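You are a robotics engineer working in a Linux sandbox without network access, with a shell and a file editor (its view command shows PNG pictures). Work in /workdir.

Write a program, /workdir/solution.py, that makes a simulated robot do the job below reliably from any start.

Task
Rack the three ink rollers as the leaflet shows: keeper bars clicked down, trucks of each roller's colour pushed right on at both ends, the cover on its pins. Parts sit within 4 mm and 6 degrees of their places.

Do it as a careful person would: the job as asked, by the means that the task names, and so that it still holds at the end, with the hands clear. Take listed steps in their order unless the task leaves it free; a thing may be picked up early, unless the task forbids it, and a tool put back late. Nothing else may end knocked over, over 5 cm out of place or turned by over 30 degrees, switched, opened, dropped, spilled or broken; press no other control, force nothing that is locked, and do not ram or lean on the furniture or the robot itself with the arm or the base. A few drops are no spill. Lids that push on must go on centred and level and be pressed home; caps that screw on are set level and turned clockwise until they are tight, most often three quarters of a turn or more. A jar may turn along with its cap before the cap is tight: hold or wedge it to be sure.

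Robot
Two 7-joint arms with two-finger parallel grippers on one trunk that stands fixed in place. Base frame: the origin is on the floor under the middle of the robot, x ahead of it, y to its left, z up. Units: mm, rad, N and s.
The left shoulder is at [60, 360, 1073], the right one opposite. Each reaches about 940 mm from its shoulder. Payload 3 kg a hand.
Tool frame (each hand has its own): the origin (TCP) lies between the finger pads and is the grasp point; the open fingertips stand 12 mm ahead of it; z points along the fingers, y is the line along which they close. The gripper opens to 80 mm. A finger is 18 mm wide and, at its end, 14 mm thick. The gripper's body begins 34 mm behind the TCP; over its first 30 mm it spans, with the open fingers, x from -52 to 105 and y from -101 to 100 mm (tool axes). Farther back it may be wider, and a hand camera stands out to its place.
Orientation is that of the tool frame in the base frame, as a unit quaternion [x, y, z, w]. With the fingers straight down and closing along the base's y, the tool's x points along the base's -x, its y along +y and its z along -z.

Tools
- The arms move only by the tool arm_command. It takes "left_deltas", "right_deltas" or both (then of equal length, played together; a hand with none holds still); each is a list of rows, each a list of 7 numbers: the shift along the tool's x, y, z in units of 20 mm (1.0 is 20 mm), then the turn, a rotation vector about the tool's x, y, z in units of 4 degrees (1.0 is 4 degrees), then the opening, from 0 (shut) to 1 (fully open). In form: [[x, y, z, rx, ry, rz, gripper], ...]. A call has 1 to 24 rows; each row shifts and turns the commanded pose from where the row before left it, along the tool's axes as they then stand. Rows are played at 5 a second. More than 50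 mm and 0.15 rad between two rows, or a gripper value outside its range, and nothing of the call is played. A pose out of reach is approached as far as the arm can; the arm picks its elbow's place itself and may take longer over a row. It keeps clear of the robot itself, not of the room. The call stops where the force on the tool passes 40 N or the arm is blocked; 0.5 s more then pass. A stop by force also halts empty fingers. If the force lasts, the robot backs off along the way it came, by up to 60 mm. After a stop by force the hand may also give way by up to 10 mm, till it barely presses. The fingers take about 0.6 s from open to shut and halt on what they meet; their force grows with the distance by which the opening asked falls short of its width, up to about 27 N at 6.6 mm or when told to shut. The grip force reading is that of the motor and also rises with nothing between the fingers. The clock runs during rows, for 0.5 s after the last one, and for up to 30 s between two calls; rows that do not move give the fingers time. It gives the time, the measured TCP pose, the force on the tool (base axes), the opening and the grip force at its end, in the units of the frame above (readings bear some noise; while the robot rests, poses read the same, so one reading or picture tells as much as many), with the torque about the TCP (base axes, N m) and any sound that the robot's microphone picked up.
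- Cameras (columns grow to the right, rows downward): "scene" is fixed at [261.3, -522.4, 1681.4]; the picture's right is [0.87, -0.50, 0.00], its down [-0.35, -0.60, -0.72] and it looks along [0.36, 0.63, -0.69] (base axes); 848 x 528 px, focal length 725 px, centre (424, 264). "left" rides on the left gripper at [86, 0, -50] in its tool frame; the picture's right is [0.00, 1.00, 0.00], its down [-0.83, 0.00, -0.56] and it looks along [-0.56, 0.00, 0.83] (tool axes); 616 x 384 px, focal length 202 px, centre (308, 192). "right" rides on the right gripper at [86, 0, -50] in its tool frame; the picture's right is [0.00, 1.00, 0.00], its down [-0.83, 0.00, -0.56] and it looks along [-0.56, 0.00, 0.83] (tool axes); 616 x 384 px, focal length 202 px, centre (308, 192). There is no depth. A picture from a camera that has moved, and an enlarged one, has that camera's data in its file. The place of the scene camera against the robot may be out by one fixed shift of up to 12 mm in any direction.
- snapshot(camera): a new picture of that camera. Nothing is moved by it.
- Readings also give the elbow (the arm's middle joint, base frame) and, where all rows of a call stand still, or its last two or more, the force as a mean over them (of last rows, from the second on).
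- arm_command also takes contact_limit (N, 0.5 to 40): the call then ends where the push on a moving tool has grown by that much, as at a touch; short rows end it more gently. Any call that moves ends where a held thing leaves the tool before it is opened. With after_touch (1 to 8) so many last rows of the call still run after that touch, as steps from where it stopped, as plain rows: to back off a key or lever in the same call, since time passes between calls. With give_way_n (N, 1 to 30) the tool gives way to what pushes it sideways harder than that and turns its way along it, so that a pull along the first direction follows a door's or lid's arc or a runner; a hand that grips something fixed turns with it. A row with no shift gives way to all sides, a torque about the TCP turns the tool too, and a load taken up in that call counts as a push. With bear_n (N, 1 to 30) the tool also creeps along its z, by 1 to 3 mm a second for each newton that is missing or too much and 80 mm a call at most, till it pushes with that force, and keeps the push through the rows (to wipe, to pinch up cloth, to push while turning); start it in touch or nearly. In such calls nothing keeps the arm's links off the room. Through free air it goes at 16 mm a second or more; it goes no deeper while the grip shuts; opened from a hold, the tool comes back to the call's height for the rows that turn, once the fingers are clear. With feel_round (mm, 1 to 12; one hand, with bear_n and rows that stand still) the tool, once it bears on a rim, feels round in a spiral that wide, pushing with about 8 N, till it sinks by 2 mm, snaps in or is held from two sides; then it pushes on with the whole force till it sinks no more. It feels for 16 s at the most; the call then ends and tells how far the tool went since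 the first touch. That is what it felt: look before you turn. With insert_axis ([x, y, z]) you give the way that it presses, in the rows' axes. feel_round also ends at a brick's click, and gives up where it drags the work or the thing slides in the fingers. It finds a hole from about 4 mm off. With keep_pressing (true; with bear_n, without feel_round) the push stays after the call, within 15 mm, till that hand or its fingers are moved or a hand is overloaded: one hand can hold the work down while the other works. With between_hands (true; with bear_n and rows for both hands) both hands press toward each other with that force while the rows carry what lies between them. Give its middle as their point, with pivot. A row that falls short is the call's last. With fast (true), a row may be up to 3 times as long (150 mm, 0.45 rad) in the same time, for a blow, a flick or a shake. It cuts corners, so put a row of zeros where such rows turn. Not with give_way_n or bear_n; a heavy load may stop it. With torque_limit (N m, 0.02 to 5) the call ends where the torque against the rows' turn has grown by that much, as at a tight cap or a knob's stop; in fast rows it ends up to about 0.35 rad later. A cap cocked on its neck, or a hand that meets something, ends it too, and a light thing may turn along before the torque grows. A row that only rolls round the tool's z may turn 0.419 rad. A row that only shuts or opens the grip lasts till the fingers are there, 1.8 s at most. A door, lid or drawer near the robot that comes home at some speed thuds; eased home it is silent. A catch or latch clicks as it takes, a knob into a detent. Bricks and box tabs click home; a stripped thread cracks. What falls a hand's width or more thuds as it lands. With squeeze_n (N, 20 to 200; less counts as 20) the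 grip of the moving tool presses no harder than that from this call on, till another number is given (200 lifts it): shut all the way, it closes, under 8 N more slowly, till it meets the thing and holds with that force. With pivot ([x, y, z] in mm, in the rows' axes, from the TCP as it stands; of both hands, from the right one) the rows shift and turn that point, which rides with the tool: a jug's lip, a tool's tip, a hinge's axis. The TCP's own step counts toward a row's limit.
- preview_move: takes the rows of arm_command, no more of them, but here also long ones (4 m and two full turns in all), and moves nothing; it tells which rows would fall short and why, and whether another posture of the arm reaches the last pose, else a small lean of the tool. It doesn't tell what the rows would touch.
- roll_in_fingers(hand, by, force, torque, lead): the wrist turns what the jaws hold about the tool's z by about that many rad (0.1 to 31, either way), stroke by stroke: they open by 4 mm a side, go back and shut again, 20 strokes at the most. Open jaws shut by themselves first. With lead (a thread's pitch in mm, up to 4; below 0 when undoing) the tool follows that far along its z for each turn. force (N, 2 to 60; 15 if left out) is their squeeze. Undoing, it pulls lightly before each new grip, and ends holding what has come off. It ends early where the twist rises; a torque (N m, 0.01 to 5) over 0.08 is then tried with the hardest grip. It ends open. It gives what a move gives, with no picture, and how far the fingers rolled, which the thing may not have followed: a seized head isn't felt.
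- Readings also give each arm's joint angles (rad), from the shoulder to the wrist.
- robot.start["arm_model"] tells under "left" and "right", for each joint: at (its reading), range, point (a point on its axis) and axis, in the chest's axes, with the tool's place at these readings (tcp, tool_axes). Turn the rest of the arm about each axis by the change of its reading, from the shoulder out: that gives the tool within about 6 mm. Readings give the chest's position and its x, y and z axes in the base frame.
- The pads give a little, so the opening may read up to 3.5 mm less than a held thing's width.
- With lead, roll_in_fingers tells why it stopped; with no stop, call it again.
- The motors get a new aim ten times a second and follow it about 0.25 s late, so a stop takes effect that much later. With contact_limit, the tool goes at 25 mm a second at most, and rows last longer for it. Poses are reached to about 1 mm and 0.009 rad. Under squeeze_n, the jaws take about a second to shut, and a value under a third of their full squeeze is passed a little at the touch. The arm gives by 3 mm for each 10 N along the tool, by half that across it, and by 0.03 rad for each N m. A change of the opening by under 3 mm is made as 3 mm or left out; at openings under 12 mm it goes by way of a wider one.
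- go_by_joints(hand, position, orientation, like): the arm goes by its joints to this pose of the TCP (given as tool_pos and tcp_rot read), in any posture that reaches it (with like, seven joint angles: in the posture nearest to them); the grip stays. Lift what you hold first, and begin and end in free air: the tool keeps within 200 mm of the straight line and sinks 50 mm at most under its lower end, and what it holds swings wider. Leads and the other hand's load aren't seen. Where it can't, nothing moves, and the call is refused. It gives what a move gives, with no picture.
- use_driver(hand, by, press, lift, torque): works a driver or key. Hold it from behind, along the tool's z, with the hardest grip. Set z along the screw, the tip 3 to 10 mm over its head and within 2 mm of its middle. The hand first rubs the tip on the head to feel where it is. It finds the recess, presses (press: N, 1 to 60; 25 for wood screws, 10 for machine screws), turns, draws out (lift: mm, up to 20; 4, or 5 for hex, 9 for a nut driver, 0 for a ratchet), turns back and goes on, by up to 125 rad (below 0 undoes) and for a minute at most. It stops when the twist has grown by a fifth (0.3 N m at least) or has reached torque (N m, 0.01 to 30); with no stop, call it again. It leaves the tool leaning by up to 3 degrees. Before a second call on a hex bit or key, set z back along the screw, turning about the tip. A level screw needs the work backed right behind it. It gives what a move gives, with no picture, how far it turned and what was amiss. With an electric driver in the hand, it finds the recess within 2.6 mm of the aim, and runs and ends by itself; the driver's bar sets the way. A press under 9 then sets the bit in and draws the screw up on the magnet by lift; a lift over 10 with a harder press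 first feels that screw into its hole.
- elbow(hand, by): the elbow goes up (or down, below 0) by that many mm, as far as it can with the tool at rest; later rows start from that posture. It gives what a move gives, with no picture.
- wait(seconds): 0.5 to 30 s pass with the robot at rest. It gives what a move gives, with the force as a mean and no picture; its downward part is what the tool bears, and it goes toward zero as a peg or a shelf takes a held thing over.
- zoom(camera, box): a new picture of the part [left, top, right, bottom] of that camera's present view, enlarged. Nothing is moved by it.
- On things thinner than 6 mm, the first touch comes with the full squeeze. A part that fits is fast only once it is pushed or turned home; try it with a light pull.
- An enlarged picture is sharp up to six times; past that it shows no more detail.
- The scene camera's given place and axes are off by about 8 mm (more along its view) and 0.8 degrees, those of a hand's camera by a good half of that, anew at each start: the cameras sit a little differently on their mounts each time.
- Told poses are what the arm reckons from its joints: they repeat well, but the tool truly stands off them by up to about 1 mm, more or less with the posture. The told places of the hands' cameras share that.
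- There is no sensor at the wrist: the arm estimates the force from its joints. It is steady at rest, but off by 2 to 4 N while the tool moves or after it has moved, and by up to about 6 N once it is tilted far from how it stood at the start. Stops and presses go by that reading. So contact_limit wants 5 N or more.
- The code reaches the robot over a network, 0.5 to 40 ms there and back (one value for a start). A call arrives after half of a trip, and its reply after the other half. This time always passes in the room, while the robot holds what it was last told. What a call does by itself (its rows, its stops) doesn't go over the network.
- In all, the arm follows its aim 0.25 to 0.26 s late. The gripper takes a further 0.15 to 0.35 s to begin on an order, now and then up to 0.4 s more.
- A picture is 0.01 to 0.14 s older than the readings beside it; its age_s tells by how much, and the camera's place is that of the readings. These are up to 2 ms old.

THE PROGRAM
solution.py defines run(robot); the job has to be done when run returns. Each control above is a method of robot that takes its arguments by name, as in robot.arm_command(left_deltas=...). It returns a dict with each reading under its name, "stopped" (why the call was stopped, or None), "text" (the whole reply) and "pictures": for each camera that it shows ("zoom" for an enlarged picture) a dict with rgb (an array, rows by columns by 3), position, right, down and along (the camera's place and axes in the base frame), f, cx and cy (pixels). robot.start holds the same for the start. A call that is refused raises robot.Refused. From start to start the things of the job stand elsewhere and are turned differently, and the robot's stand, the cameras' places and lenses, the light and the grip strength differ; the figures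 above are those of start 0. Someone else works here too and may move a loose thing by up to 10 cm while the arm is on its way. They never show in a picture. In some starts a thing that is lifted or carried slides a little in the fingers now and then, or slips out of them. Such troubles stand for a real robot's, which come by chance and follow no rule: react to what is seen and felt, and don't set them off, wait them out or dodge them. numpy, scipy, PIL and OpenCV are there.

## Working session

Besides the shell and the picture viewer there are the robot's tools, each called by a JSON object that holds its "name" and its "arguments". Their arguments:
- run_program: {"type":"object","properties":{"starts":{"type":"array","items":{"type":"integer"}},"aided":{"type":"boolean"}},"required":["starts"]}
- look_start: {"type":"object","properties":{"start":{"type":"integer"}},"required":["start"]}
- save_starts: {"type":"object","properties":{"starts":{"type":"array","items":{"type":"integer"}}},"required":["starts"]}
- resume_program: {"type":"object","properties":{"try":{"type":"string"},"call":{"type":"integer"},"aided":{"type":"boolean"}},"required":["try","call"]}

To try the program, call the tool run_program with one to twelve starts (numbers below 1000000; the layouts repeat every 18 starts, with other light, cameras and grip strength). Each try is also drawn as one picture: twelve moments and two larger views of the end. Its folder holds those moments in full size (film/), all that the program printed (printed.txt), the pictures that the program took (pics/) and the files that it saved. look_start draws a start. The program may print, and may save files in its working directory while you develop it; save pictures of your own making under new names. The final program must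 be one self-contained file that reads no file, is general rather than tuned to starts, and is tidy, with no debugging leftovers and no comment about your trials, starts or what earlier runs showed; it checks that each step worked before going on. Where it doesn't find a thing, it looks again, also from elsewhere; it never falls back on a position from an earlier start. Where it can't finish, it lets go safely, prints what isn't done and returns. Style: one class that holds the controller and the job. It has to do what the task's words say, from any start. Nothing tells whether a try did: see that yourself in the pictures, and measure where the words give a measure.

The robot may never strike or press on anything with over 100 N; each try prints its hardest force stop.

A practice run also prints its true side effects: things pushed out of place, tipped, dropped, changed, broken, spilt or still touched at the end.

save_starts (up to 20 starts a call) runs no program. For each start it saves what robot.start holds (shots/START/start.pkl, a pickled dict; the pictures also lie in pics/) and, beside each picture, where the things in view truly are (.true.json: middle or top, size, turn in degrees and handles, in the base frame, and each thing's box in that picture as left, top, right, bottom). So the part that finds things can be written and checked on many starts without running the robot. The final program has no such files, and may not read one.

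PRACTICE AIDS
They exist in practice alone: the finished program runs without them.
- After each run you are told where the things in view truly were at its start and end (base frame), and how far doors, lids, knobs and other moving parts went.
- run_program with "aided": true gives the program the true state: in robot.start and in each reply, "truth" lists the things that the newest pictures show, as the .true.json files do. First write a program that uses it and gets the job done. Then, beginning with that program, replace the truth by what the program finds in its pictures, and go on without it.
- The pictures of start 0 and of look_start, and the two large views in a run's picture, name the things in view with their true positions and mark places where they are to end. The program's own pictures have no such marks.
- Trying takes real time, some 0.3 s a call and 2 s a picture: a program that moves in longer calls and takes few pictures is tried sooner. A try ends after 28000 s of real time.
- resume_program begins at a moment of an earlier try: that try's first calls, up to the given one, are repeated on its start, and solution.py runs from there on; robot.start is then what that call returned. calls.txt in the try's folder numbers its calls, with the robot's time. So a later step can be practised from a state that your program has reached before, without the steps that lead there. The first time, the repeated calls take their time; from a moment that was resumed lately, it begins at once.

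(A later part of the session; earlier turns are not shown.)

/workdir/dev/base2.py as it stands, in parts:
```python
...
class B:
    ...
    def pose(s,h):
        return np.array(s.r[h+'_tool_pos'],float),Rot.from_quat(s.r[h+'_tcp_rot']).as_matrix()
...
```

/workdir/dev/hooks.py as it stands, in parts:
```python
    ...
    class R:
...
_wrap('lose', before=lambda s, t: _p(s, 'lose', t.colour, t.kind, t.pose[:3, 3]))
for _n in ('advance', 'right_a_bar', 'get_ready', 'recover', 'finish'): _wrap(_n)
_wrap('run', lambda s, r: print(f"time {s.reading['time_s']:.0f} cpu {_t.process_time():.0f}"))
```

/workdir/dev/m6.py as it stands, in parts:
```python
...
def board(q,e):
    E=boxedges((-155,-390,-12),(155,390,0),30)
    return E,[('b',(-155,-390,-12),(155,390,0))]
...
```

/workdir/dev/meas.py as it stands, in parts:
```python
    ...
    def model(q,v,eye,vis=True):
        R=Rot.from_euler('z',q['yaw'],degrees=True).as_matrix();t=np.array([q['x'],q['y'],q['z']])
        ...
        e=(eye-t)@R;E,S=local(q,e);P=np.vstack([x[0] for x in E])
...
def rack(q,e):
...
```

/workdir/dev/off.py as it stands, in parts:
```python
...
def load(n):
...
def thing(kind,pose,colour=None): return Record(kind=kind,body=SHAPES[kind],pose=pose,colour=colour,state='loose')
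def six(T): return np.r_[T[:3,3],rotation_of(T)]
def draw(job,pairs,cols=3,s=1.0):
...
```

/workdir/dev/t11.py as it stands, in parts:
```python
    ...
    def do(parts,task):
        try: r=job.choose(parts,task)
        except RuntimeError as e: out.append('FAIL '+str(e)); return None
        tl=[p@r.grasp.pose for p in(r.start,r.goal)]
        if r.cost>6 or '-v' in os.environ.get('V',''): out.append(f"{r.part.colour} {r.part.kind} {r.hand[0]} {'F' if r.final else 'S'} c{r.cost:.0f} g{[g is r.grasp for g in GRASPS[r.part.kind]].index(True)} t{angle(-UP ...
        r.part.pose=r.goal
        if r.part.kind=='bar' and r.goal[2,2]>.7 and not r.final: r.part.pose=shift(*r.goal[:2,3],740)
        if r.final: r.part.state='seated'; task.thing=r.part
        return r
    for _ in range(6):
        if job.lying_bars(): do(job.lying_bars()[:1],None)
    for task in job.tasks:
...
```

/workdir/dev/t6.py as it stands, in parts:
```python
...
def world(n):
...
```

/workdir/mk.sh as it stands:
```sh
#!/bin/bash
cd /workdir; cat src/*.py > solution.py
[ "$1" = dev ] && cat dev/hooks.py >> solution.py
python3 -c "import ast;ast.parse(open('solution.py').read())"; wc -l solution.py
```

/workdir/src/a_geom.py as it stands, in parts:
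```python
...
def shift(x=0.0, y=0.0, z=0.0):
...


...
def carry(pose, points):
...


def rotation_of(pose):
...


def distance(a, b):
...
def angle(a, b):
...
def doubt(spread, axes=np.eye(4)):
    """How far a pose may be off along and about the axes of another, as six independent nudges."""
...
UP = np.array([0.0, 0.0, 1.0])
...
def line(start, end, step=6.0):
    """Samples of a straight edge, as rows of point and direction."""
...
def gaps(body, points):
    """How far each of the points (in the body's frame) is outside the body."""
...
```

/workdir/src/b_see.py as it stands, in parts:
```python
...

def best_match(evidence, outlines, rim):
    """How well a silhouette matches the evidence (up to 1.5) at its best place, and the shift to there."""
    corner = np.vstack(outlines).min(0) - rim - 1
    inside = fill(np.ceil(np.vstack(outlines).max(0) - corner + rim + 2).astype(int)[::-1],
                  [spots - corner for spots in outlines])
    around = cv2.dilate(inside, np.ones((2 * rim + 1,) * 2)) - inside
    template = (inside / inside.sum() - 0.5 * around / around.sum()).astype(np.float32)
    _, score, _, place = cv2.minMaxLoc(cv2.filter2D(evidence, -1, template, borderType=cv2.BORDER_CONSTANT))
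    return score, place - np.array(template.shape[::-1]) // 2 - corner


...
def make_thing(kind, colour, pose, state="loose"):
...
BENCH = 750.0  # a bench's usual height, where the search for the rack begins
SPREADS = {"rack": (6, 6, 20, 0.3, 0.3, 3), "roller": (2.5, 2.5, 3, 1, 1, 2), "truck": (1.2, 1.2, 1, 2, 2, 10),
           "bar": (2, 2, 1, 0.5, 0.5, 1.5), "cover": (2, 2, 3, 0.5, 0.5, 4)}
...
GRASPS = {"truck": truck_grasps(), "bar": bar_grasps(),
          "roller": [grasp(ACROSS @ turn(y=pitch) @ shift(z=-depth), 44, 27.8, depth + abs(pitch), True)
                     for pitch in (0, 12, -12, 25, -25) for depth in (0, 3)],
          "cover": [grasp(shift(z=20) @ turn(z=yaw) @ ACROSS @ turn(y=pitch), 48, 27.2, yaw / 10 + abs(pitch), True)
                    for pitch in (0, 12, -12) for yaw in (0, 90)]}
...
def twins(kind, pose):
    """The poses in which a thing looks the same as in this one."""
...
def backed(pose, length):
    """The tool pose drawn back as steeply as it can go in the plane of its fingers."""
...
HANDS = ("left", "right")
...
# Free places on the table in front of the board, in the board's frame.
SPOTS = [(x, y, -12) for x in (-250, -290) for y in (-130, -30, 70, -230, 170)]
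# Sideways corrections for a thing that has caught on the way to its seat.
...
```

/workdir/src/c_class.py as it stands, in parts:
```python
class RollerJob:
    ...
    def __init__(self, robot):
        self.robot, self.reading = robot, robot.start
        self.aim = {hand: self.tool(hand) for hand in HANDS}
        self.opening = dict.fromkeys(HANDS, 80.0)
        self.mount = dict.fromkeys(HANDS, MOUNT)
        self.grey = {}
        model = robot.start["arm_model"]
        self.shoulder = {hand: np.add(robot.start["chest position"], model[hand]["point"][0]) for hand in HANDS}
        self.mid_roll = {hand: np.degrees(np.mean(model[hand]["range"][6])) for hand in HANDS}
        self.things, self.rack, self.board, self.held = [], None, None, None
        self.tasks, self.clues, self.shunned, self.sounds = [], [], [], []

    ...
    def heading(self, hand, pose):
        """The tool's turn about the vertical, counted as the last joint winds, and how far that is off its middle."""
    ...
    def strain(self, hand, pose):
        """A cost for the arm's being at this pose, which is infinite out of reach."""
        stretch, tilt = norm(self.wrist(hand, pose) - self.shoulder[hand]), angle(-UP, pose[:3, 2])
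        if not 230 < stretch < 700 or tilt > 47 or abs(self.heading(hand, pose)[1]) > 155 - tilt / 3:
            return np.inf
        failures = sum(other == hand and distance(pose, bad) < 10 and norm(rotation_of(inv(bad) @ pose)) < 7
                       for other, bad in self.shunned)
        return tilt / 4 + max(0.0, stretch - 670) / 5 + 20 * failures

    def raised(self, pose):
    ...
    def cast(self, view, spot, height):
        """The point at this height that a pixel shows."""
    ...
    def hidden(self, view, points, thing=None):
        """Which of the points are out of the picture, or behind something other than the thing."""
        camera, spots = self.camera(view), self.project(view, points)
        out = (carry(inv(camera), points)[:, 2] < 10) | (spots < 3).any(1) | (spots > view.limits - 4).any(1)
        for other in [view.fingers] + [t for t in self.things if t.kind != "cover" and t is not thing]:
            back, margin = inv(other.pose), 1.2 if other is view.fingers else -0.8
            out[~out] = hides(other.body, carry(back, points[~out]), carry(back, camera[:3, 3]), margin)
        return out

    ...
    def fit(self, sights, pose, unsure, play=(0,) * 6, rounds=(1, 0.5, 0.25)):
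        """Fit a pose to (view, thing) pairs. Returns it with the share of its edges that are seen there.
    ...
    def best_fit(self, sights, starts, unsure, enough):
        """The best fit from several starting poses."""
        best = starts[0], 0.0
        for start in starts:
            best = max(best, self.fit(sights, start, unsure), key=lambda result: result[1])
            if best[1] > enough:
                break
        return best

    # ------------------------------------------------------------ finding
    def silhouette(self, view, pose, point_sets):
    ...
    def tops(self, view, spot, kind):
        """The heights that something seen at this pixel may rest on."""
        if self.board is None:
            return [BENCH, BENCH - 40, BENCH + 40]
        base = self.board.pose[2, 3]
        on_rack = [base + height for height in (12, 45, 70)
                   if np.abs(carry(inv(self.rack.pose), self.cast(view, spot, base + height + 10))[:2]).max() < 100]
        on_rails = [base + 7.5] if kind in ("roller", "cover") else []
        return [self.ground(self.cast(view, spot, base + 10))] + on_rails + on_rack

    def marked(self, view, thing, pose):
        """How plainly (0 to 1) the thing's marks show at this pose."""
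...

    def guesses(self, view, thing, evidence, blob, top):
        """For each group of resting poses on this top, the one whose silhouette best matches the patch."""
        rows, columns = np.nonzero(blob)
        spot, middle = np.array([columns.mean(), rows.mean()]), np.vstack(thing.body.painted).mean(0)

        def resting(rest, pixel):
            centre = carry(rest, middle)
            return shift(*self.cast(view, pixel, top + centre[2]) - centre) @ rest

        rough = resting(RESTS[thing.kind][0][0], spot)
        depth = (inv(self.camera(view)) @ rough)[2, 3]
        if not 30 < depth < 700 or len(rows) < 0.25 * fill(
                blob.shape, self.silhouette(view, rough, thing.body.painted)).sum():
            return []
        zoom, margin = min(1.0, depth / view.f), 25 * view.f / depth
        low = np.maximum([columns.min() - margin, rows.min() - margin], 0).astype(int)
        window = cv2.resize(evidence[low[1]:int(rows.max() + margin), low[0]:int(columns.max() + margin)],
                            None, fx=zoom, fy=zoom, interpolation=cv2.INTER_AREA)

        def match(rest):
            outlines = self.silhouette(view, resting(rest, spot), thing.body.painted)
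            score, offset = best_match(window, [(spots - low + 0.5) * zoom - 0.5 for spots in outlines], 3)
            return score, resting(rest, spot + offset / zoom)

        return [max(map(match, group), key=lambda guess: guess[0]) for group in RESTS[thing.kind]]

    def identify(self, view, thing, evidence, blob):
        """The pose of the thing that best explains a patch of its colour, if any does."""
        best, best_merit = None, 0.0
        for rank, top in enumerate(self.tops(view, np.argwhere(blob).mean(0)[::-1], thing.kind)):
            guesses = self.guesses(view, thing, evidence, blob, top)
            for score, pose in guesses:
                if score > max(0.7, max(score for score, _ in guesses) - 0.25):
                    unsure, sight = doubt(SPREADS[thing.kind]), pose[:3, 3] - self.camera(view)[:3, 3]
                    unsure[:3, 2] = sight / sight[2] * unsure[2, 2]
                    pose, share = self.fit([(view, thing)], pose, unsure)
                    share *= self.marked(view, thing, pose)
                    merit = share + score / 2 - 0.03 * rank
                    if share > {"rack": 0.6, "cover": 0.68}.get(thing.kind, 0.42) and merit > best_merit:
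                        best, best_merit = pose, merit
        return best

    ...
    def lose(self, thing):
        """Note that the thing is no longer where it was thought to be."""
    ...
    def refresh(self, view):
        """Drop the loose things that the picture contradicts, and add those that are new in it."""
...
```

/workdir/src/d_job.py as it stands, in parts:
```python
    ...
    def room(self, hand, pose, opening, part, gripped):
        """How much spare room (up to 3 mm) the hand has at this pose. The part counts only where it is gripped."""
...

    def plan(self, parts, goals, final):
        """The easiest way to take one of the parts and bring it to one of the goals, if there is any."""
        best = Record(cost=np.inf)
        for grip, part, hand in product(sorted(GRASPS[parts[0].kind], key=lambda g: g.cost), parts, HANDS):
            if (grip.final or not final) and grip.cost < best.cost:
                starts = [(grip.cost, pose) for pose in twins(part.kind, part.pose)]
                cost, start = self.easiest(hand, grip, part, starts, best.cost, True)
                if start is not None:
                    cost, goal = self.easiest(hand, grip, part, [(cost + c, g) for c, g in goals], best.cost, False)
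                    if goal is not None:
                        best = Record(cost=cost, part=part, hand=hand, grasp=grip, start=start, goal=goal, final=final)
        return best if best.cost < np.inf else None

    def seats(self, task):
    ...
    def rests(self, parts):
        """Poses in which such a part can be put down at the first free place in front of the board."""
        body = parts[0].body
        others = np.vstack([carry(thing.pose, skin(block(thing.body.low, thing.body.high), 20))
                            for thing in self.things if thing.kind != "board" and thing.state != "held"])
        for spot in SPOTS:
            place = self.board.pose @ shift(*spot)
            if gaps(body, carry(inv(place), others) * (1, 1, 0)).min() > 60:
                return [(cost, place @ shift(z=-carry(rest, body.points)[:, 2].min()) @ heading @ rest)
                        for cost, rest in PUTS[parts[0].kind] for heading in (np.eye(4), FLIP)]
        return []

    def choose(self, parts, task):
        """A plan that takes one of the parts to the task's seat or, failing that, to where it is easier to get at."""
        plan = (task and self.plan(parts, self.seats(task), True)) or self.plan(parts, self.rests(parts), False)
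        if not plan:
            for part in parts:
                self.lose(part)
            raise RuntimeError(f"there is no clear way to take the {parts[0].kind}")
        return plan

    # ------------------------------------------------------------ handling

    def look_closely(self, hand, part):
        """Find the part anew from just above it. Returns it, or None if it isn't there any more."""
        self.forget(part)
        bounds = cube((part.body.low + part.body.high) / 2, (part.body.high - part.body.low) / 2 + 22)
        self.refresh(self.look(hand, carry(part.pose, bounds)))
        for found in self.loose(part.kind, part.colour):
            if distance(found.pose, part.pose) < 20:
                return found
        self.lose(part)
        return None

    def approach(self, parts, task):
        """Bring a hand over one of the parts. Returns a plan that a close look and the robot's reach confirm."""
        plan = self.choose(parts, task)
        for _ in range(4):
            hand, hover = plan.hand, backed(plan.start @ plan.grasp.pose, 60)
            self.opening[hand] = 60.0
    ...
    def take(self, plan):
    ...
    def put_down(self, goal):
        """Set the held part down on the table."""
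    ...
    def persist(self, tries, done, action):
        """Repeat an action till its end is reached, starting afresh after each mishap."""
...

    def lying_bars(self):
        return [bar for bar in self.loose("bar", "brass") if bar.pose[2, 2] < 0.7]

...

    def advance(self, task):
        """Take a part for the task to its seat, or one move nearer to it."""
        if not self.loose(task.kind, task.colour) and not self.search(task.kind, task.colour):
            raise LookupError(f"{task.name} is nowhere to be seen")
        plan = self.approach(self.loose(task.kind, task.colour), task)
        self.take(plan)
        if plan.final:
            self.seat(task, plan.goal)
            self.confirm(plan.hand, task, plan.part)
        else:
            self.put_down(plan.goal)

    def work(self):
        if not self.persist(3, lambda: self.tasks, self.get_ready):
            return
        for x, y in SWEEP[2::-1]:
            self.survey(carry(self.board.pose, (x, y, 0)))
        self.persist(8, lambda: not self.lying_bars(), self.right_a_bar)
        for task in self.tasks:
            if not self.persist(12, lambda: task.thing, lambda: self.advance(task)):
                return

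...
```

View /workdir/tmp/a.png

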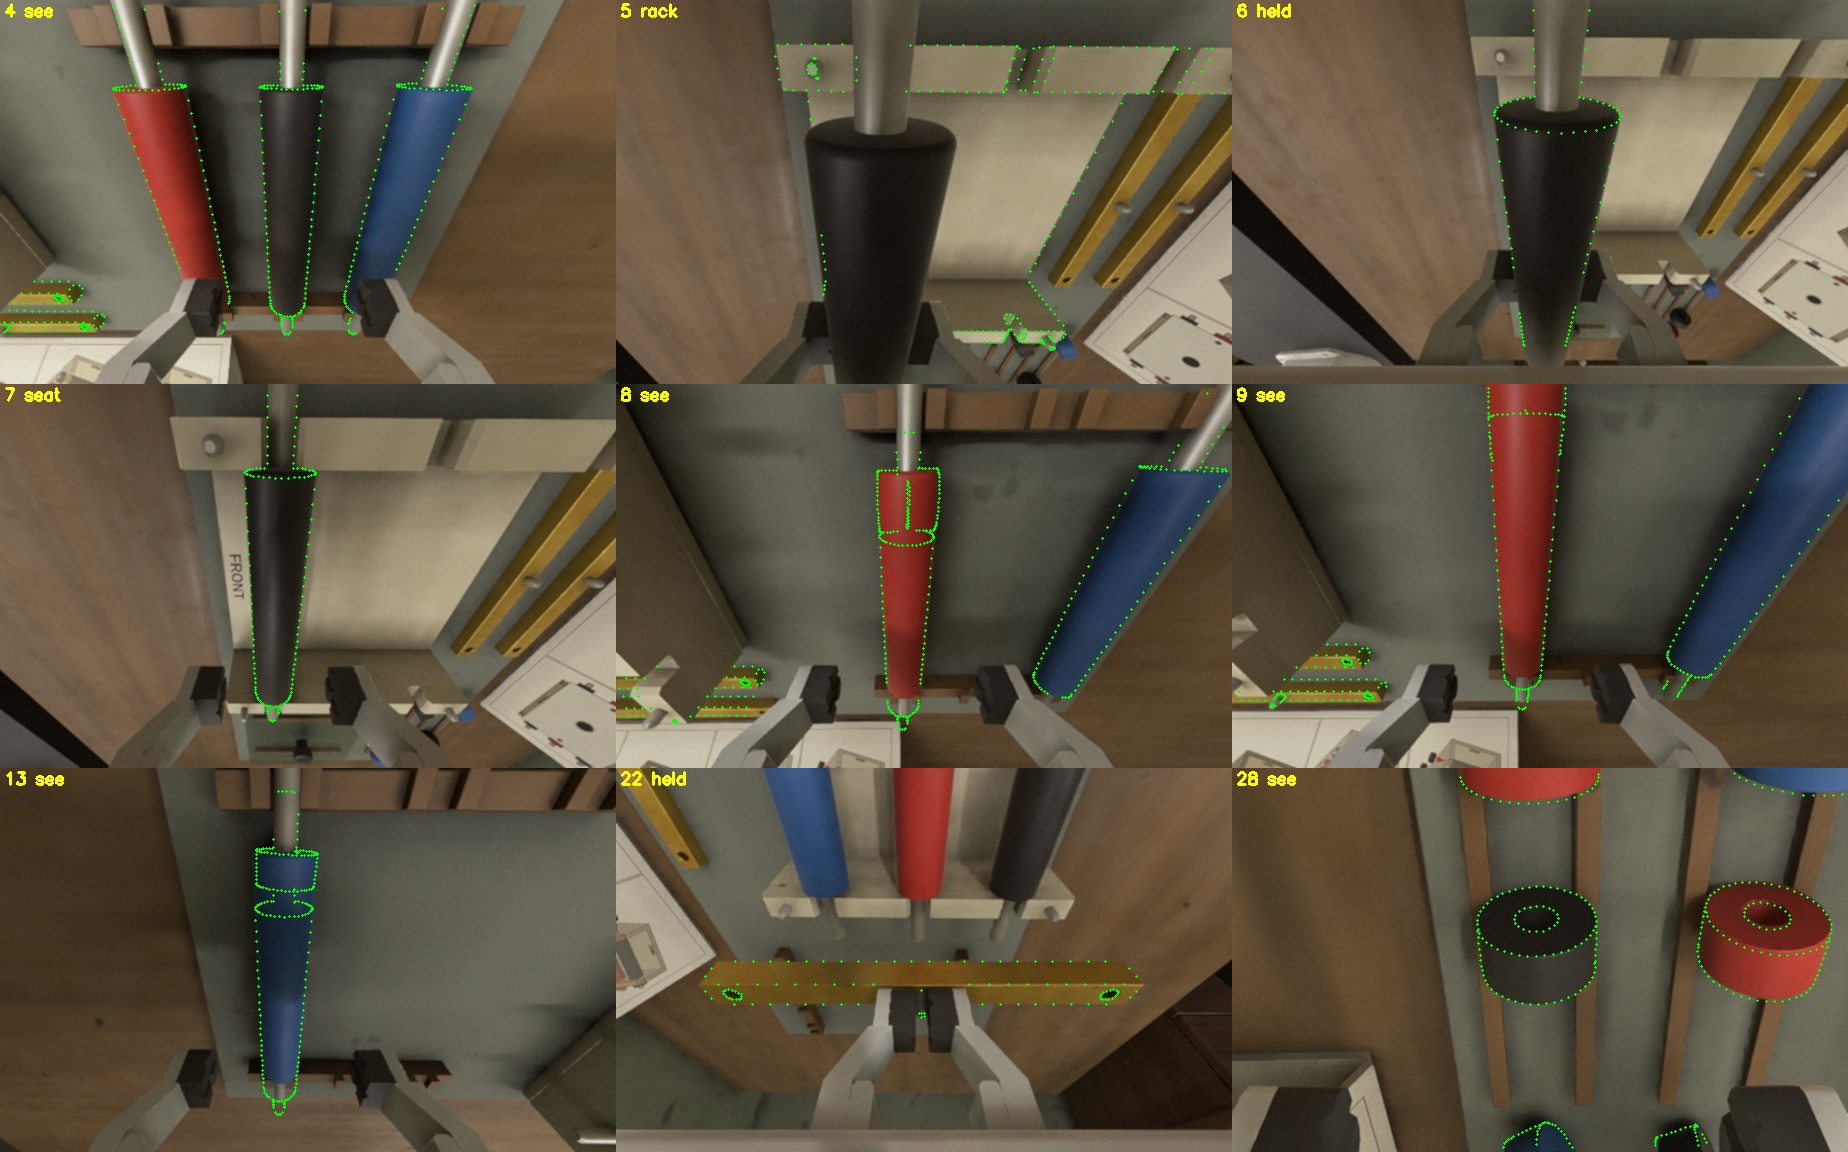

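```bash
cd /workdir; python3 -c "
import pickle;m=pickle.load(open('data/19.pkl','rb'))['model']['right'];print(m['at'],m['range'][6],m['axis'][0],m['axis'][6])"
python3 - <<'E'
c=open('src/c_class.py').read()
c=c.replace('''self.mid_roll = {hand: np.degrees(np.mean(model[hand]["range"][6])) for hand in HANDS}''','''self.mid_roll = {hand: np.degrees(np.mean(model[hand]["range"][6])) * np.sign(model[hand]["axis"][6][2])
                         for hand in HANDS}''')
c=c.replace('''            outlines = self.silhouette(view, resting(rest, spot), thing.body.painted)
            score, offset = best_match(window, [(spots - low + 0.5) * zoom - 0.5 for spots in outlines], 3)
            return score, resting(rest, spot + offset / zoom)
''','''            pixel, outlines = spot, self.silhouette(view, resting(rest, spot), thing.body.painted)
            for _ in range(2):
                pixel = pixel + spot - centroid(np.vstack(outlines))
                outlines = self.silhouette(view, resting(rest, pixel), thing.body.painted)
            if np.ptp(np.vstack(outlines), axis=0).max() * zoom > 600:
                return 0.0, rough
            score, offset = best_match(window, [(spots - low + 0.5) * zoom - 0.5 for spots in outlines], 3)
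            return score, resting(rest, pixel + offset / zoom)
''')
c=c.replace('''        failures = sum(other == hand and distance(pose, bad) < 10 and norm(rotation_of(inv(bad) @ pose)) < 7
                       for other, bad in self.shunned)
        return tilt / 4 + max(0.0, stretch - 670) / 5 + 20 * failures
''','''        failures = sum(other == hand and distance(pose, bad) < 10 and norm(rotation_of(inv(bad) @ pose)) < 7
                       for other, bad in self.shunned)
        return tilt / 4 + max(0.0, stretch - 670) / 5 + 25 * failures
''')
open('src/c_class.py','w').write(c)
b=open('src/b_see.py').read()
b=b.replace('''def best_match(''','''def centroid(spots):
    moments = cv2.moments(cv2.convexHull(spots.astype(np.float32)))
    return np.array([moments["m10"], moments["m01"]]) / max(moments["m00"], 1e-6)


def best_match(''')
open('src/b_see.py','w').write(b)
d=open('src/d_job.py').read()
d=d.replace('''        plan = (task and self.plan(parts, self.seats(task), True)) or self.plan(parts, self.rests(parts), False)
        if not plan:
''','''        plan = self.plan(parts, self.seats(task), True, Record(cost=np.inf)) if task else Record(cost=np.inf)
        plan = self.plan(parts, self.rests(parts), False, plan)
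        if plan.cost == np.inf:
''')
d=d.replace('''    def plan(self, parts, goals, final):
        """The easiest way to take one of the parts and bring it to one of the goals, if there is any."""
        best = Record(cost=np.inf)
''','''    def plan(self, parts, goals, final, best):
        """The easiest way to take one of the parts to one of the (cost, pose) goals, if it beats the best so far."""
''')
d=d.replace('''        return best if best.cost < np.inf else None
''','''        return best
''')
d=d.replace('''return [(cost, place @ shift(z=-carry''','''return [(15 + cost, place @ shift(z=-carry''')
open('src/d_job.py','w').write(d)
E
sed -i 's/r.cost>6/r.cost>14/' dev/t11.py; python3 dev/t6.py 2>&1 | grep -v "^[0-9]" | cut -c1-200;  python3 dev/t11.py
```

```text
[0.76166, -0.04608, 0.11153, 2.02842, 0.00559, 1.1589, 0.86987] [-3.64774, 2.07694] [0.0, 0.0, 1.0] [0.0002, 0.0001, -1.0]
[ WARN:0@102.804] global loadsave.cpp:1063 imwrite_ Unsupported depth image for selected encoder is fallbacked to CV_8U.
    5.1 12 0  | brass bar e0.6 z[1.   0.03 0.  ] [168.51  35.84   6.62] black roller e5.9 z[-0.02  0.    1.  ] [ 45.3  273.83  15.15]
    5.0 12 0  |
    5.0 12 0  |
    6.4 12 0  | brass bar e2.4 z[-0.99 -0.11 -0.01] [137.81  32.48   6.88]
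    6.7 12 0  | brass bar e1.0 z[1.   0.06 0.  ] [187.86  55.08   6.8 ]
    4.6 12 0  |
    9.7 12 1  |
    5.0 12 0  | brass bar e0.9 z[-0.96  0.29 -0.  ] [178.1   81.32   6.43]
    4.7 12 0  |
    4.9 12 0 MISS black ink roller | black roller e9.5 z[-0.02  0.    1.  ] [ 44.93 273.59  11.48]
    6.5 12 0 MISS black roller truck | black cover e215.7 z[ 0. -0.  1.] [ 141.59 -126.97   10.77]
    5.4 12 0  | brass bar e1.2 z[1.   0.04 0.  ] [127.23  69.73   6.12]
    4.8 12 0  | black roller e4.6 z[-0.03  0.    1.  ] [ 45.08 273.93  16.37]
    5.1 12 0  | brass bar e0.9 z[-0.99  0.11 -0.  ] [162.17  33.96   6.15]
    4.7 12 0  |
    4.9 12 0  |
    5.8 12 0  | brass bar e0.8 z[ 0.98 -0.19  0.  ] [133.53  12.94   6.42]
    5.6 12 0  | brass bar e1.3 z[1.   0.01 0.  ] [116.12  21.1    6.02] brass bar e1.0 z[0.99 0.1  0.  ] [169.05  67.43   6.19]
18 3.0 UNDONE brass bar l S c107 g11 t0/0; brass bar l S c48 g8 t10/45; black truck l F c17 g3 t11/8; red truck r S c23 g1 t9/0; blue truck r S c22 g1 t0/0; black truck r F c24 g5 t16/16; red truck r F c18 g3 t11/8; FAIL there is no clear way to take the truck
19 3.7  black truck r S c26 g1 t2/0; red truck l F c15 g1 t8/0; blue truck l F c14 g3 t10/8; black truck r S c31 g0 t3/0;
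20 2.9  black truck l F c16 g3 t10/8; red truck r S c23 g1 t8/0; blue truck l F c17 g1 t2/0; black truck r F c25 g5 t17/16; red truck r S c32 g0 t16/0; blue truck r F c15 g3 t9/11;
21 4.7 UNDONE brass bar l S c103 g10 t0/0; brass bar l S c48 g8 t10/45; black truck r S c21 g1 t3/0; red truck r S c20 g1 t3/0; blue truck r S c22 g1 t1/0; FAIL there is no clear way to take the truck blue truck l S c29 g0 t16/0;
22 3.2  brass bar l S c101 g11 t0/0; brass bar l S c48 g8 t10/45; black truck l F c22 g5 t19/16; red truck l F c15 g1 t9/0; blue truck l F c19 g3 t11/8; blue truck l S c24 g2 t1/0;
23 3.2  black truck l F c19 g3 t11/8; red truck r S c21 g1 t1/0; blue truck l F c18 g5 t16/16;
24 3.1 UNDONE red truck r S c19 g2 t2/0; blue truck l F c19 g3 t13/8; FAIL there is no clear way to take the truck
25 3.1  brass bar l S c48 g8 t10/45; black truck r S c38 g0 t16/0; red truck l F c16 g3 t9/8; blue truck r S c21 g1 t0/0; black truck r F c25 g5 t17/16; red truck r F c17 g3 t10/8; blue truck l S c35 g0 t25/0;
26 4.0  black truck r S c22 g1 t0/0; red truck r S c21 g1 t0/0; blue truck r S c18 g1 t0/0; blue truck l S c30 g0 t8/0;
27 3.0 UNDONE FAIL there is no clear way to take the roller red truck l F c20 g3 t13/8; blue truck l F c16 g3 t9/8;
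28 3.1 UNDONE black truck r S c23 g1 t1/0; red truck r S c19 g1 t1/0; blue truck r S c22 g1 t0/0; blue truck r S c29 g0 t8/0;
29 3.0  brass bar l S c106 g19 t0/0; brass bar l S c48 g8 t10/45; red truck r S c18 g2 t1/0;
30 3.5  red truck l F c19 g3 t13/8; blue truck r S c21 g1 t1/0;
31 3.6  brass bar l S c103 g10 t0/0; brass bar l S c45 g8 t10/45; black truck l F c16 g1 t8/0; red truck r S c19 g1 t2/0; blue truck l F c20 g3 t12/8;
32 3.1  black truck r S c19 g2 t1/0; red truck l F c20 g3 t13/8;
33 3.4  black truck l F c17 g3 t11/8; red truck r S c21 g1 t1/0; blue truck l F c14 g3 t9/8;
34 3.3  brass bar l S c101 g19 t0/0; brass bar l S c48 g8 t10/45; black truck l F c19 g1 t8/0; red truck r S c24 g1 t8/0; blue truck l F c18 g3 t10/8; black truck r F c24 g5 t16/16; red truck r S c31 g0 t16/0; blue truck r F c15 g3 t7/11;
35 3.3 UNDONE brass bar l S c101 g11 t0/0; brass bar l S c48 g8 t10/45; brass bar l S c112 g9 t10/10; FAIL there is no clear way to take the bar black truck r S c19 g2 t0/0; red truck l F c20 g3 t14/8;
```

```bash
cd /workdir; ls shots | tr '\n' ' '; cat > dev/t12.py <<'E'
import pickle,numpy as np,cv2
ims=[]
for n in (0,3,4,7):
    s=pickle.load(open(f'shots/{n}/start.pkl','rb'));p=s['pictures']['scene']
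    X,Y=np.meshgrid(np.arange(100,1200,2.5),np.arange(900,-800,-2.5))
    D=np.dstack([X,Y,X*0+740])-p['position']; z=D@p['along']
    u=p['cx']+p['f']*(D@p['right'])/z; v=p['cy']+p['f']*(D@p['down'])/z
    im=cv2.remap(np.array(p['rgb']),u.astype('f4'),v.astype('f4'),1)
    for x in range(200,1200,100): cv2.line(im,(int((x-100)/2.5),0),(int((x-100)/2.5),12),(0,255,0));cv2.putText(im,str(x//100),(int((x-100)/2.5),24),0,.4,(0,255,0))
    for y in range(-700,900,100): cv2.putText(im,str(y),(0,int((900-y)/2.5)+4),0,.35,(0,255,0))
    ims.append(im)
cv2.imwrite('tmp/a.png',np.hstack(ims)[...,::-1])
E
python3 dev/t12.py
```

```text
0 1 10 11 12 13 14 15 16 17 2 3 4 5 6 7 8 9 
```

View /workdir/tmp/a.png

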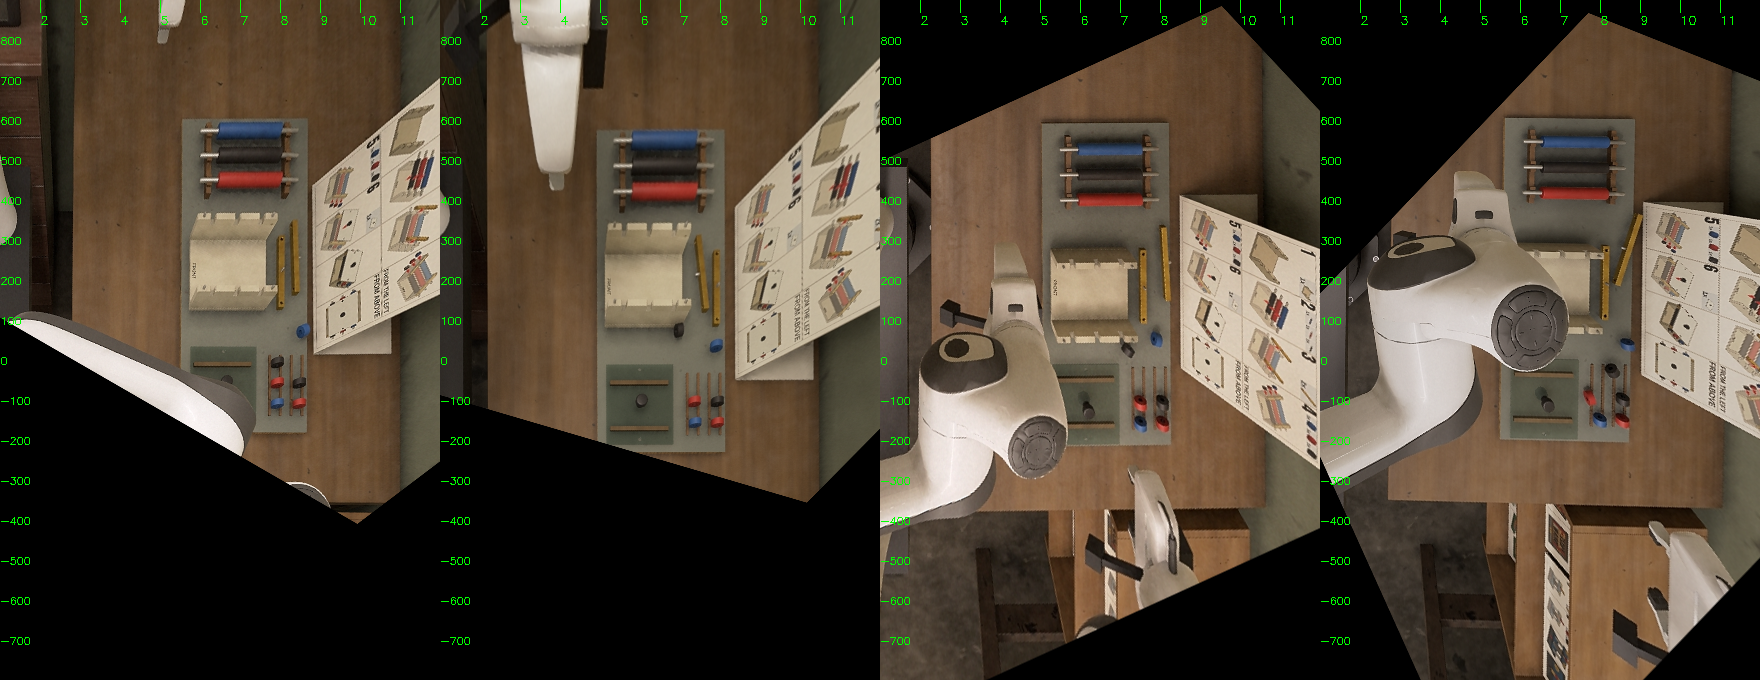

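```bash
cd /workdir; python3 - <<'E'
c=open('src/c_class.py').read()
c=c.replace('''        on_rails = [base + 7.5] if kind in ("roller", "cover") else []
''','''        x, y, _ = carry(inv(self.board.pose), self.cast(view, spot, base + 20))
        if kind == "roller" and abs(x) < 50 and 184 < y < 364:
            return [base + 7]
        on_rails = [base + 7.5] if kind in ("roller", "cover") else []
''')
c=c.replace('''                    share *= self.marked(view, thing, pose)
''','''                    share *= self.marked(view, thing, pose) * (not self.sunk(thing, pose))
''')
c=c.replace('''    def guesses(''','''    def sunk(self, thing, pose):
        """Whether the thing would be inside the rack at this pose."""
        return self.board is not None and thing.kind != "rack" and gaps(
            self.rack.body, carry(inv(self.rack.pose) @ pose, thing.body.edges[:, :3])).min() < -3.5

    def guesses(''')
open('src/c_class.py','w').write(c)
b=open('src/b_see.py').read()
b=b.replace('"roller": (2.5, 2.5, 3, 1, 1, 2)','"roller": (2.5, 2.5, 0.8, 0.7, 0.7, 2)')
b=b.replace('SPOTS = [(x, y, -12) for x in (-250, -290) for y in (-130, -30, 70, -230, 170)]','SPOTS = [(-255, y, -12) for y in (-130, -40, -220, 50, 140, 230, 320)]')
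open('src/b_see.py','w').write(b)
d=open('src/d_job.py').read()
d=d.replace('''for thing in self.things if thing.kind != "board" and thing.state != "held"])
        for spot in SPOTS:''','''for thing in self.things if thing.kind != "board" and (thing is not parts[0] or parts[1:])])
        for spot in SPOTS[::-1] if parts[0].kind == "bar" else SPOTS:''')
open('src/d_job.py','w').write(d)
E
python3 dev/t6.py 2>&1 | grep -v "^[0-9]" | grep -v "| *$" | cut -c1-200
cat > dev/t13.py <<'E'
exec(open('dev/t6.py').read().split("if __name__")[0])
n=int(sys.argv[1]); xy=np.array(eval(sys.argv[2]))
d,V,job=world(n); job.things=[job.rack,job.board]+[make_thing(*w) for w in pickle.load(open(f'data/w{n}.pkl','rb'))[2:]]
part=min(job.things[3:],key=lambda t:norm(t.pose[:2,3]-d['rack'][:2]-xy)); print(part.colour,part.kind,part.pose[:3,3]-d['rack'],'axis',part.pose[:3,1])
ALL=job.things; R=[]
for (gi,g),hand,(ti,p) in product(enumerate(GRASPS[part.kind]),HANDS,enumerate(twins(part.kind,part.pose))):
    T=p@g.pose; s=job.strain(hand,T)
    if s<np.inf:
        rs=[]
        for t in ALL:
            job.things=[t]; rs.append((min(job.room(hand,backed(T,b),g.opening,part,True) for b in(0,12,30,60)),f'{t.colour} {t.kind}'))
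        R.append((min(rs),gi,hand,ti,round(s,1),round(angle(-UP,T[:3,2])),round(job.heading(hand,T)[0])))
for r in sorted(R,reverse=True)[:8]: print(r)
E
python3 dev/t13.py 18 181,-148; python3 dev/t13.py 24 173,-288;python3 dev/t13.py 21 83,-106
```

```text
[ WARN:0@95.473] global loadsave.cpp:1063 imwrite_ Unsupported depth image for selected encoder is fallbacked to CV_8U.
    4.5 12 0  | brass bar e0.6 z[1.   0.03 0.  ] [168.51  35.84   6.62]
    6.0 12 0  | brass bar e2.4 z[-0.99 -0.11 -0.01] [137.81  32.48   6.88]
    6.4 12 0  | brass bar e1.0 z[1.   0.06 0.  ] [187.86  55.08   6.8 ]
    4.7 12 0  | brass bar e0.9 z[-0.96  0.29 -0.  ] [178.1   81.32   6.43]
    6.3 12 0 MISS black roller truck | black cover e215.7 z[ 0. -0.  1.] [ 141.59 -126.97   10.77]
    4.9 12 0  | brass bar e1.2 z[1.   0.04 0.  ] [127.23  69.73   6.12]
    4.8 12 0  | brass bar e0.9 z[-0.99  0.11 -0.  ] [162.17  33.96   6.15]
    5.2 12 0  | brass bar e0.8 z[ 0.98 -0.19  0.  ] [133.53  12.94   6.42]
    5.1 12 0  | brass bar e1.3 z[1.   0.01 0.  ] [116.12  21.1    6.02] brass bar e1.0 z[0.99 0.1  0.  ] [169.05  67.43   6.19]
blue truck [ 181.46 -149.23   13.53] axis [-0.91 -0.41 -0.02]
((np.float64(0.513998689114298), 'pale rack'), 6, 'left', 9, np.float64(8.7), 19, -155)
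((np.float64(0.513998689114298), 'pale rack'), 5, 'left', 1, np.float64(8.7), 19, 25)
((np.float64(-3.1797046320967866), 'grey board'), 4, 'left', 11, np.float64(8.5), 19, -155)
((np.float64(-3.1797046320967866), 'grey board'), 3, 'left', 3, np.float64(8.5), 19, 25)
((np.float64(-3.5608168524097437), 'grey board'), 6, 'left', 11, np.float64(7.0), 24, -154)
((np.float64(-3.5608168524097437), 'grey board'), 5, 'left', 3, np.float64(7.0), 24, 26)
((np.float64(-4.4839947203169), 'pale rack'), 8, 'left', 7, np.float64(10.8), 25, -156)
((np.float64(-4.483994720317014), 'pale rack'), 7, 'left', 0, np.float64(10.8), 25, 24)
black truck [ 173.02 -287.37   13.97] axis [-0.85 -0.53 -0.02]
((np.float64(-0.5004742073248475), 'red truck'), 4, 'right', 0, np.float64(7.5), 7, 32)
((np.float64(-0.7403804971162344), 'pale leaflet'), 0, 'right', 13, np.float64(6.2), 25, -58)
((np.float64(-0.7403804971162344), 'pale leaflet'), 0, 'right', 5, np.float64(6.2), 25, 122)
((np.float64(-1.002744918161051), 'red truck'), 2, 'right', 0, np.float64(0.5), 1, 32)
((np.float64(-1.5913369221445919), 'grey board'), 4, 'right', 1, np.float64(7.2), 10, 31)
((np.float64(-1.6986590345904915), 'grey board'), 2, 'right', 1, np.float64(2.0), 8, 32)
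((np.float64(-2.135291386825088), 'grey board'), 2, 'right', 2, np.float64(3.7), 8, 32)
((np.float64(-2.477170671806334), 'grey board'), 2, 'right', 3, np.float64(4.0), 16, 32)
black truck [  83.31 -105.19   13.8 ] axis [-0.97 -0.22 -0.03]
((np.float64(0.7517400016109326), 'pale rack'), 0, 'right', 6, np.float64(6.3), 25, 103)
((np.float64(0.7517400016109326), 'pale rack'), 0, 'left', 12, np.float64(7.0), 25, -77)
((np.float64(-0.9371808873510759), 'pale rack'), 0, 'left', 10, np.float64(4.1), 16, -77)
((np.float64(-4.148483777844717), 'pale rack'), 0, 'right', 4, np.float64(4.1), 16, 103)
((np.float64(-6.697493845694453), 'pale rack'), 0, 'right', 2, np.float64(2.1), 8, 103)
((np.float64(-6.697493845694481), 'pale rack'), 0, 'left', 8, np.float64(2.1), 8, -77)
((np.float64(-7.922788274889001), 'pale rack'), 2, 'right', 6, np.float64(6.3), 25, 13)
((np.float64(-7.922788274889001), 'pale rack'), 2, 'left', 6, np.float64(7.7), 25, 13)
```

```bash
cd /workdir; cat > dev/t14.py <<'E'
exec(open('dev/t6.py').read().split("if __name__")[0])
d,V,job=world(28)
for k in('s2','s0'):
    F=job.refresh(V[k])
    for t in F:
        if t.kind=='cover':
            print(k,six(t.pose)-np.r_[d['rack'],0,0,0],job.fit([(V[k],t)],t.pose,doubt(0),rounds=())[1],job.marked(V[k],t,t.pose),job.sunk(t,t.pose)); v=V[k]; c=t
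            if k=='s0' or t.pose[0,3]>700: draw(job,[(v,c)],1,1.5)
E
python3 dev/t14.py; grep -n "def marked" -A14 src/c_class.py
```

```text
s2 [  -9.34 -279.19    9.27   -0.06   -0.07    0.07] 0.873015873015873 1.0 False
s2 [ 141.55 -126.94   -3.23    0.15    0.18    0.56] 0.6834532374100719 1.0 False
267:    def marked(self, view, thing, pose):
268-        """How plainly (0 to 1) the thing's marks show at this pose."""
269-        if thing.body.marks is None:
270-            return 1.0
271-        first, second = (carry(pose, points) for points in thing.body.marks)
272-        seen = ~self.hidden(view, first, thing) & ~self.hidden(view, second, thing)
273-        if seen.sum() < 4:
274-            return 0.7
275-        first, second = (sample(view.tones, self.project(view, points[seen])[None])[0] for points in (first, second))
276-        usual = np.median(first - second, 0)
277-        return min(1.0, np.mean((first - second) @ usual > 5 * norm(usual)) / 0.8)
278-
279-    def sunk(self, thing, pose):
280-        """Whether the thing would be inside the rack at this pose."""
281-        return self.board is not None and thing.kind != "rack" and gaps(
```

View /workdir/tmp/a.png

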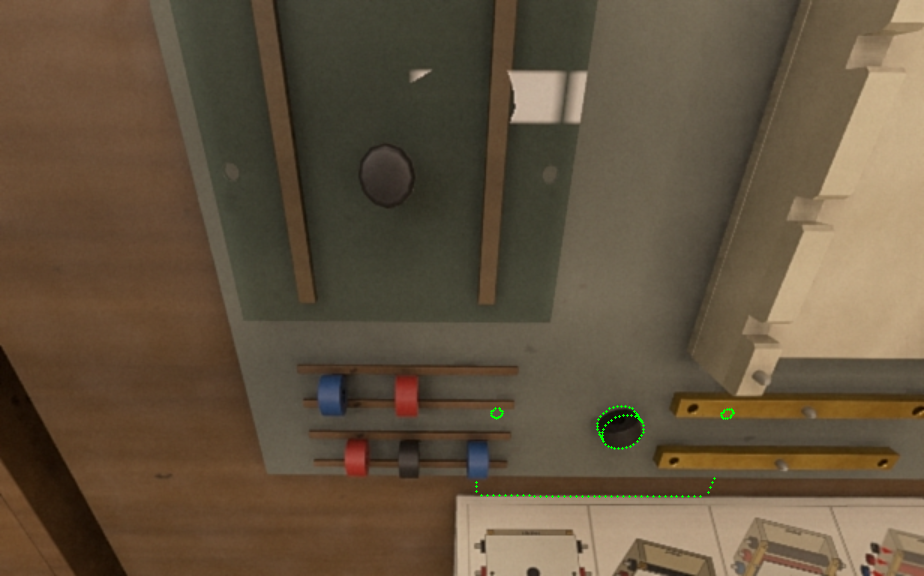

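```bash
cd /workdir; python3 - <<'E'
c=open('src/c_class.py').read()
c=c.replace('''[t for t in self.things if t.kind != "cover" and t is not thing]''','''[t for t in self.things if t.kind not in ("cover", "board") and t is not thing]''')
open('src/c_class.py','w').write(c)
d=open('src/d_job.py').read()
i=d.index('    def choose('); j=d.index('    # ------------------------------------------------------------ handling')
d=d[:i]+'''    def choose(self, parts, task):
        """A plan that takes one of the parts to the task's seat, or to where it's easier to get at, or frees it."""
        plan = Record(cost=np.inf)
        if task and (task.kind, task.colour) == (parts[0].kind, parts[0].colour):
            plan = self.plan(parts, self.seats(task), True, plan)
        plan = self.plan(parts, self.rests(parts), False, plan)
        for other in sorted(self.things, key=lambda thing: distance(thing.pose, parts[0].pose)):
            if plan.cost == np.inf and other.state == "loose" and 0 < distance(other.pose, parts[0].pose) < 130:
                plan = self.plan([other], self.rests([other]), False, plan)
        if plan.cost == np.inf:
            for part in parts:
                self.lose(part)
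            raise RuntimeError(f"there is no clear way to take the {parts[0].kind}")
        return plan

    def awkward(self):
        """The bars that lie on their sides, and the small parts that a filled rack would keep the hands from."""
        known = self.things
        self.things = known + [make_thing(task.kind, task.colour, self.rack.pose @ task.seat, "seated")
                               for task in self.tasks[:-1]]
        parts = [part for part in known if part.state == "loose" and part.kind in ("bar", "truck") and (
            part.kind == "bar" and part.pose[2, 2] < 0.7
            or self.plan([part], self.rests([part]), False, Record(cost=40)).cost == 40)]
        self.things = known
        return parts

'''+d[j:]
i=d.index('    def lying_bars('); j=d.index('    def advance(')
d=d[:i]+'''    def move_out(self):
        """Bring an awkward part to the free table."""
        plan = self.approach(self.awkward()[:1], None)
        self.take(plan)
        self.put_down(plan.goal)

'''+d[j:]
d=d.replace("self.persist(8, lambda: not self.lying_bars(), self.right_a_bar)","self.persist(12, lambda: not self.awkward(), self.move_out)")
open('src/d_job.py','w').write(d)
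t=open('dev/t11.py').read()
t=t.replace("if job.lying_bars(): do(job.lying_bars()[:1],None)","A=job.awkward()\n        if not A: out.append('|'); break\n        do(A[:1],None)")
open('dev/t11.py','w').write(t)
E
sed -i "s/'right_a_bar'/'move_out'/" dev/hooks.py; python3 dev/t6.py 28 24 2>&1 | grep -v "^[0-9]" | cut -c1-200; python3 dev/t11.py 18 21 24 25 28 35; ./mk.sh dev
```

```text
[ WARN:0@10.715] global loadsave.cpp:1063 imwrite_ Unsupported depth image for selected encoder is fallbacked to CV_8U.
    5.6 12 0  |
    4.5 12 0  |
18 9.9 UNDONE blue truck l S c39 g5 t19/16; brass bar l S c107 g11 t0/0; brass bar l S c99 g11 t0/0; brass bar l S c99 g11 t0/0; brass bar l S c99 g11 t0/0; brass bar l S c99 g11 t0/0; brass bar l S c99 g11 t0/0; brass bar l S c99 g11 t0/0; brass bar l S c99 g11 t0/0; black truck l F c17 g3 t11/8; red truck r S c23 g1 t9/0; black truck r F c24 g5 t16/16; red truck r S c34 g0 t16/0; blue truck r F c16 g1 t0/8;
21 9.7  black truck r S c38 g0 t25/0; brass bar l S c103 g10 t0/0; brass bar l S c99 g19 t0/0; brass bar l S c45 g8 t10/45; | red truck r S c20 g1 t3/0; blue truck r S c22 g1 t1/0; blue truck l S c29 g0 t16/0;
24 6.9  red truck r S c21 g1 t1/0; black truck r S c21 g1 t2/0; | blue truck r S c19 g1 t0/0; blue truck r F c16 g3 t10/8;
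25 4.0  brass bar l S c48 g8 t10/45; | black truck r S c38 g0 t16/0; red truck l F c16 g3 t9/8; blue truck r S c21 g1 t0/0; black truck r F c25 g5 t17/16; red truck r F c17 g3 t10/8; blue truck l S c35 g0 t25/0;
28 3.3  | red truck l F c21 g3 t12/8; blue truck r S c22 g1 t0/0; blue truck r S c29 g0 t8/0;
35 11.1 UNDONE brass bar l S c101 g11 t0/0; brass bar l S c99 g11 t0/0; brass bar l S c99 g11 t0/0; brass bar l S c99 g11 t0/0; brass bar l S c99 g11 t0/0; brass bar l S c99 g11 t0/0; brass bar l S c99 g11 t0/0; brass bar l S c100 g11 t0/0; brass bar l S c99 g11 t0/0; brass bar l S c100 g11 t0/0; brass bar l S c99 g11 t0/0; brass bar l S c100 g11 t0/0; black truck r S c19 g2 t0/0; red truck l F c20 g3 t14/8;
1441 solution.py
```

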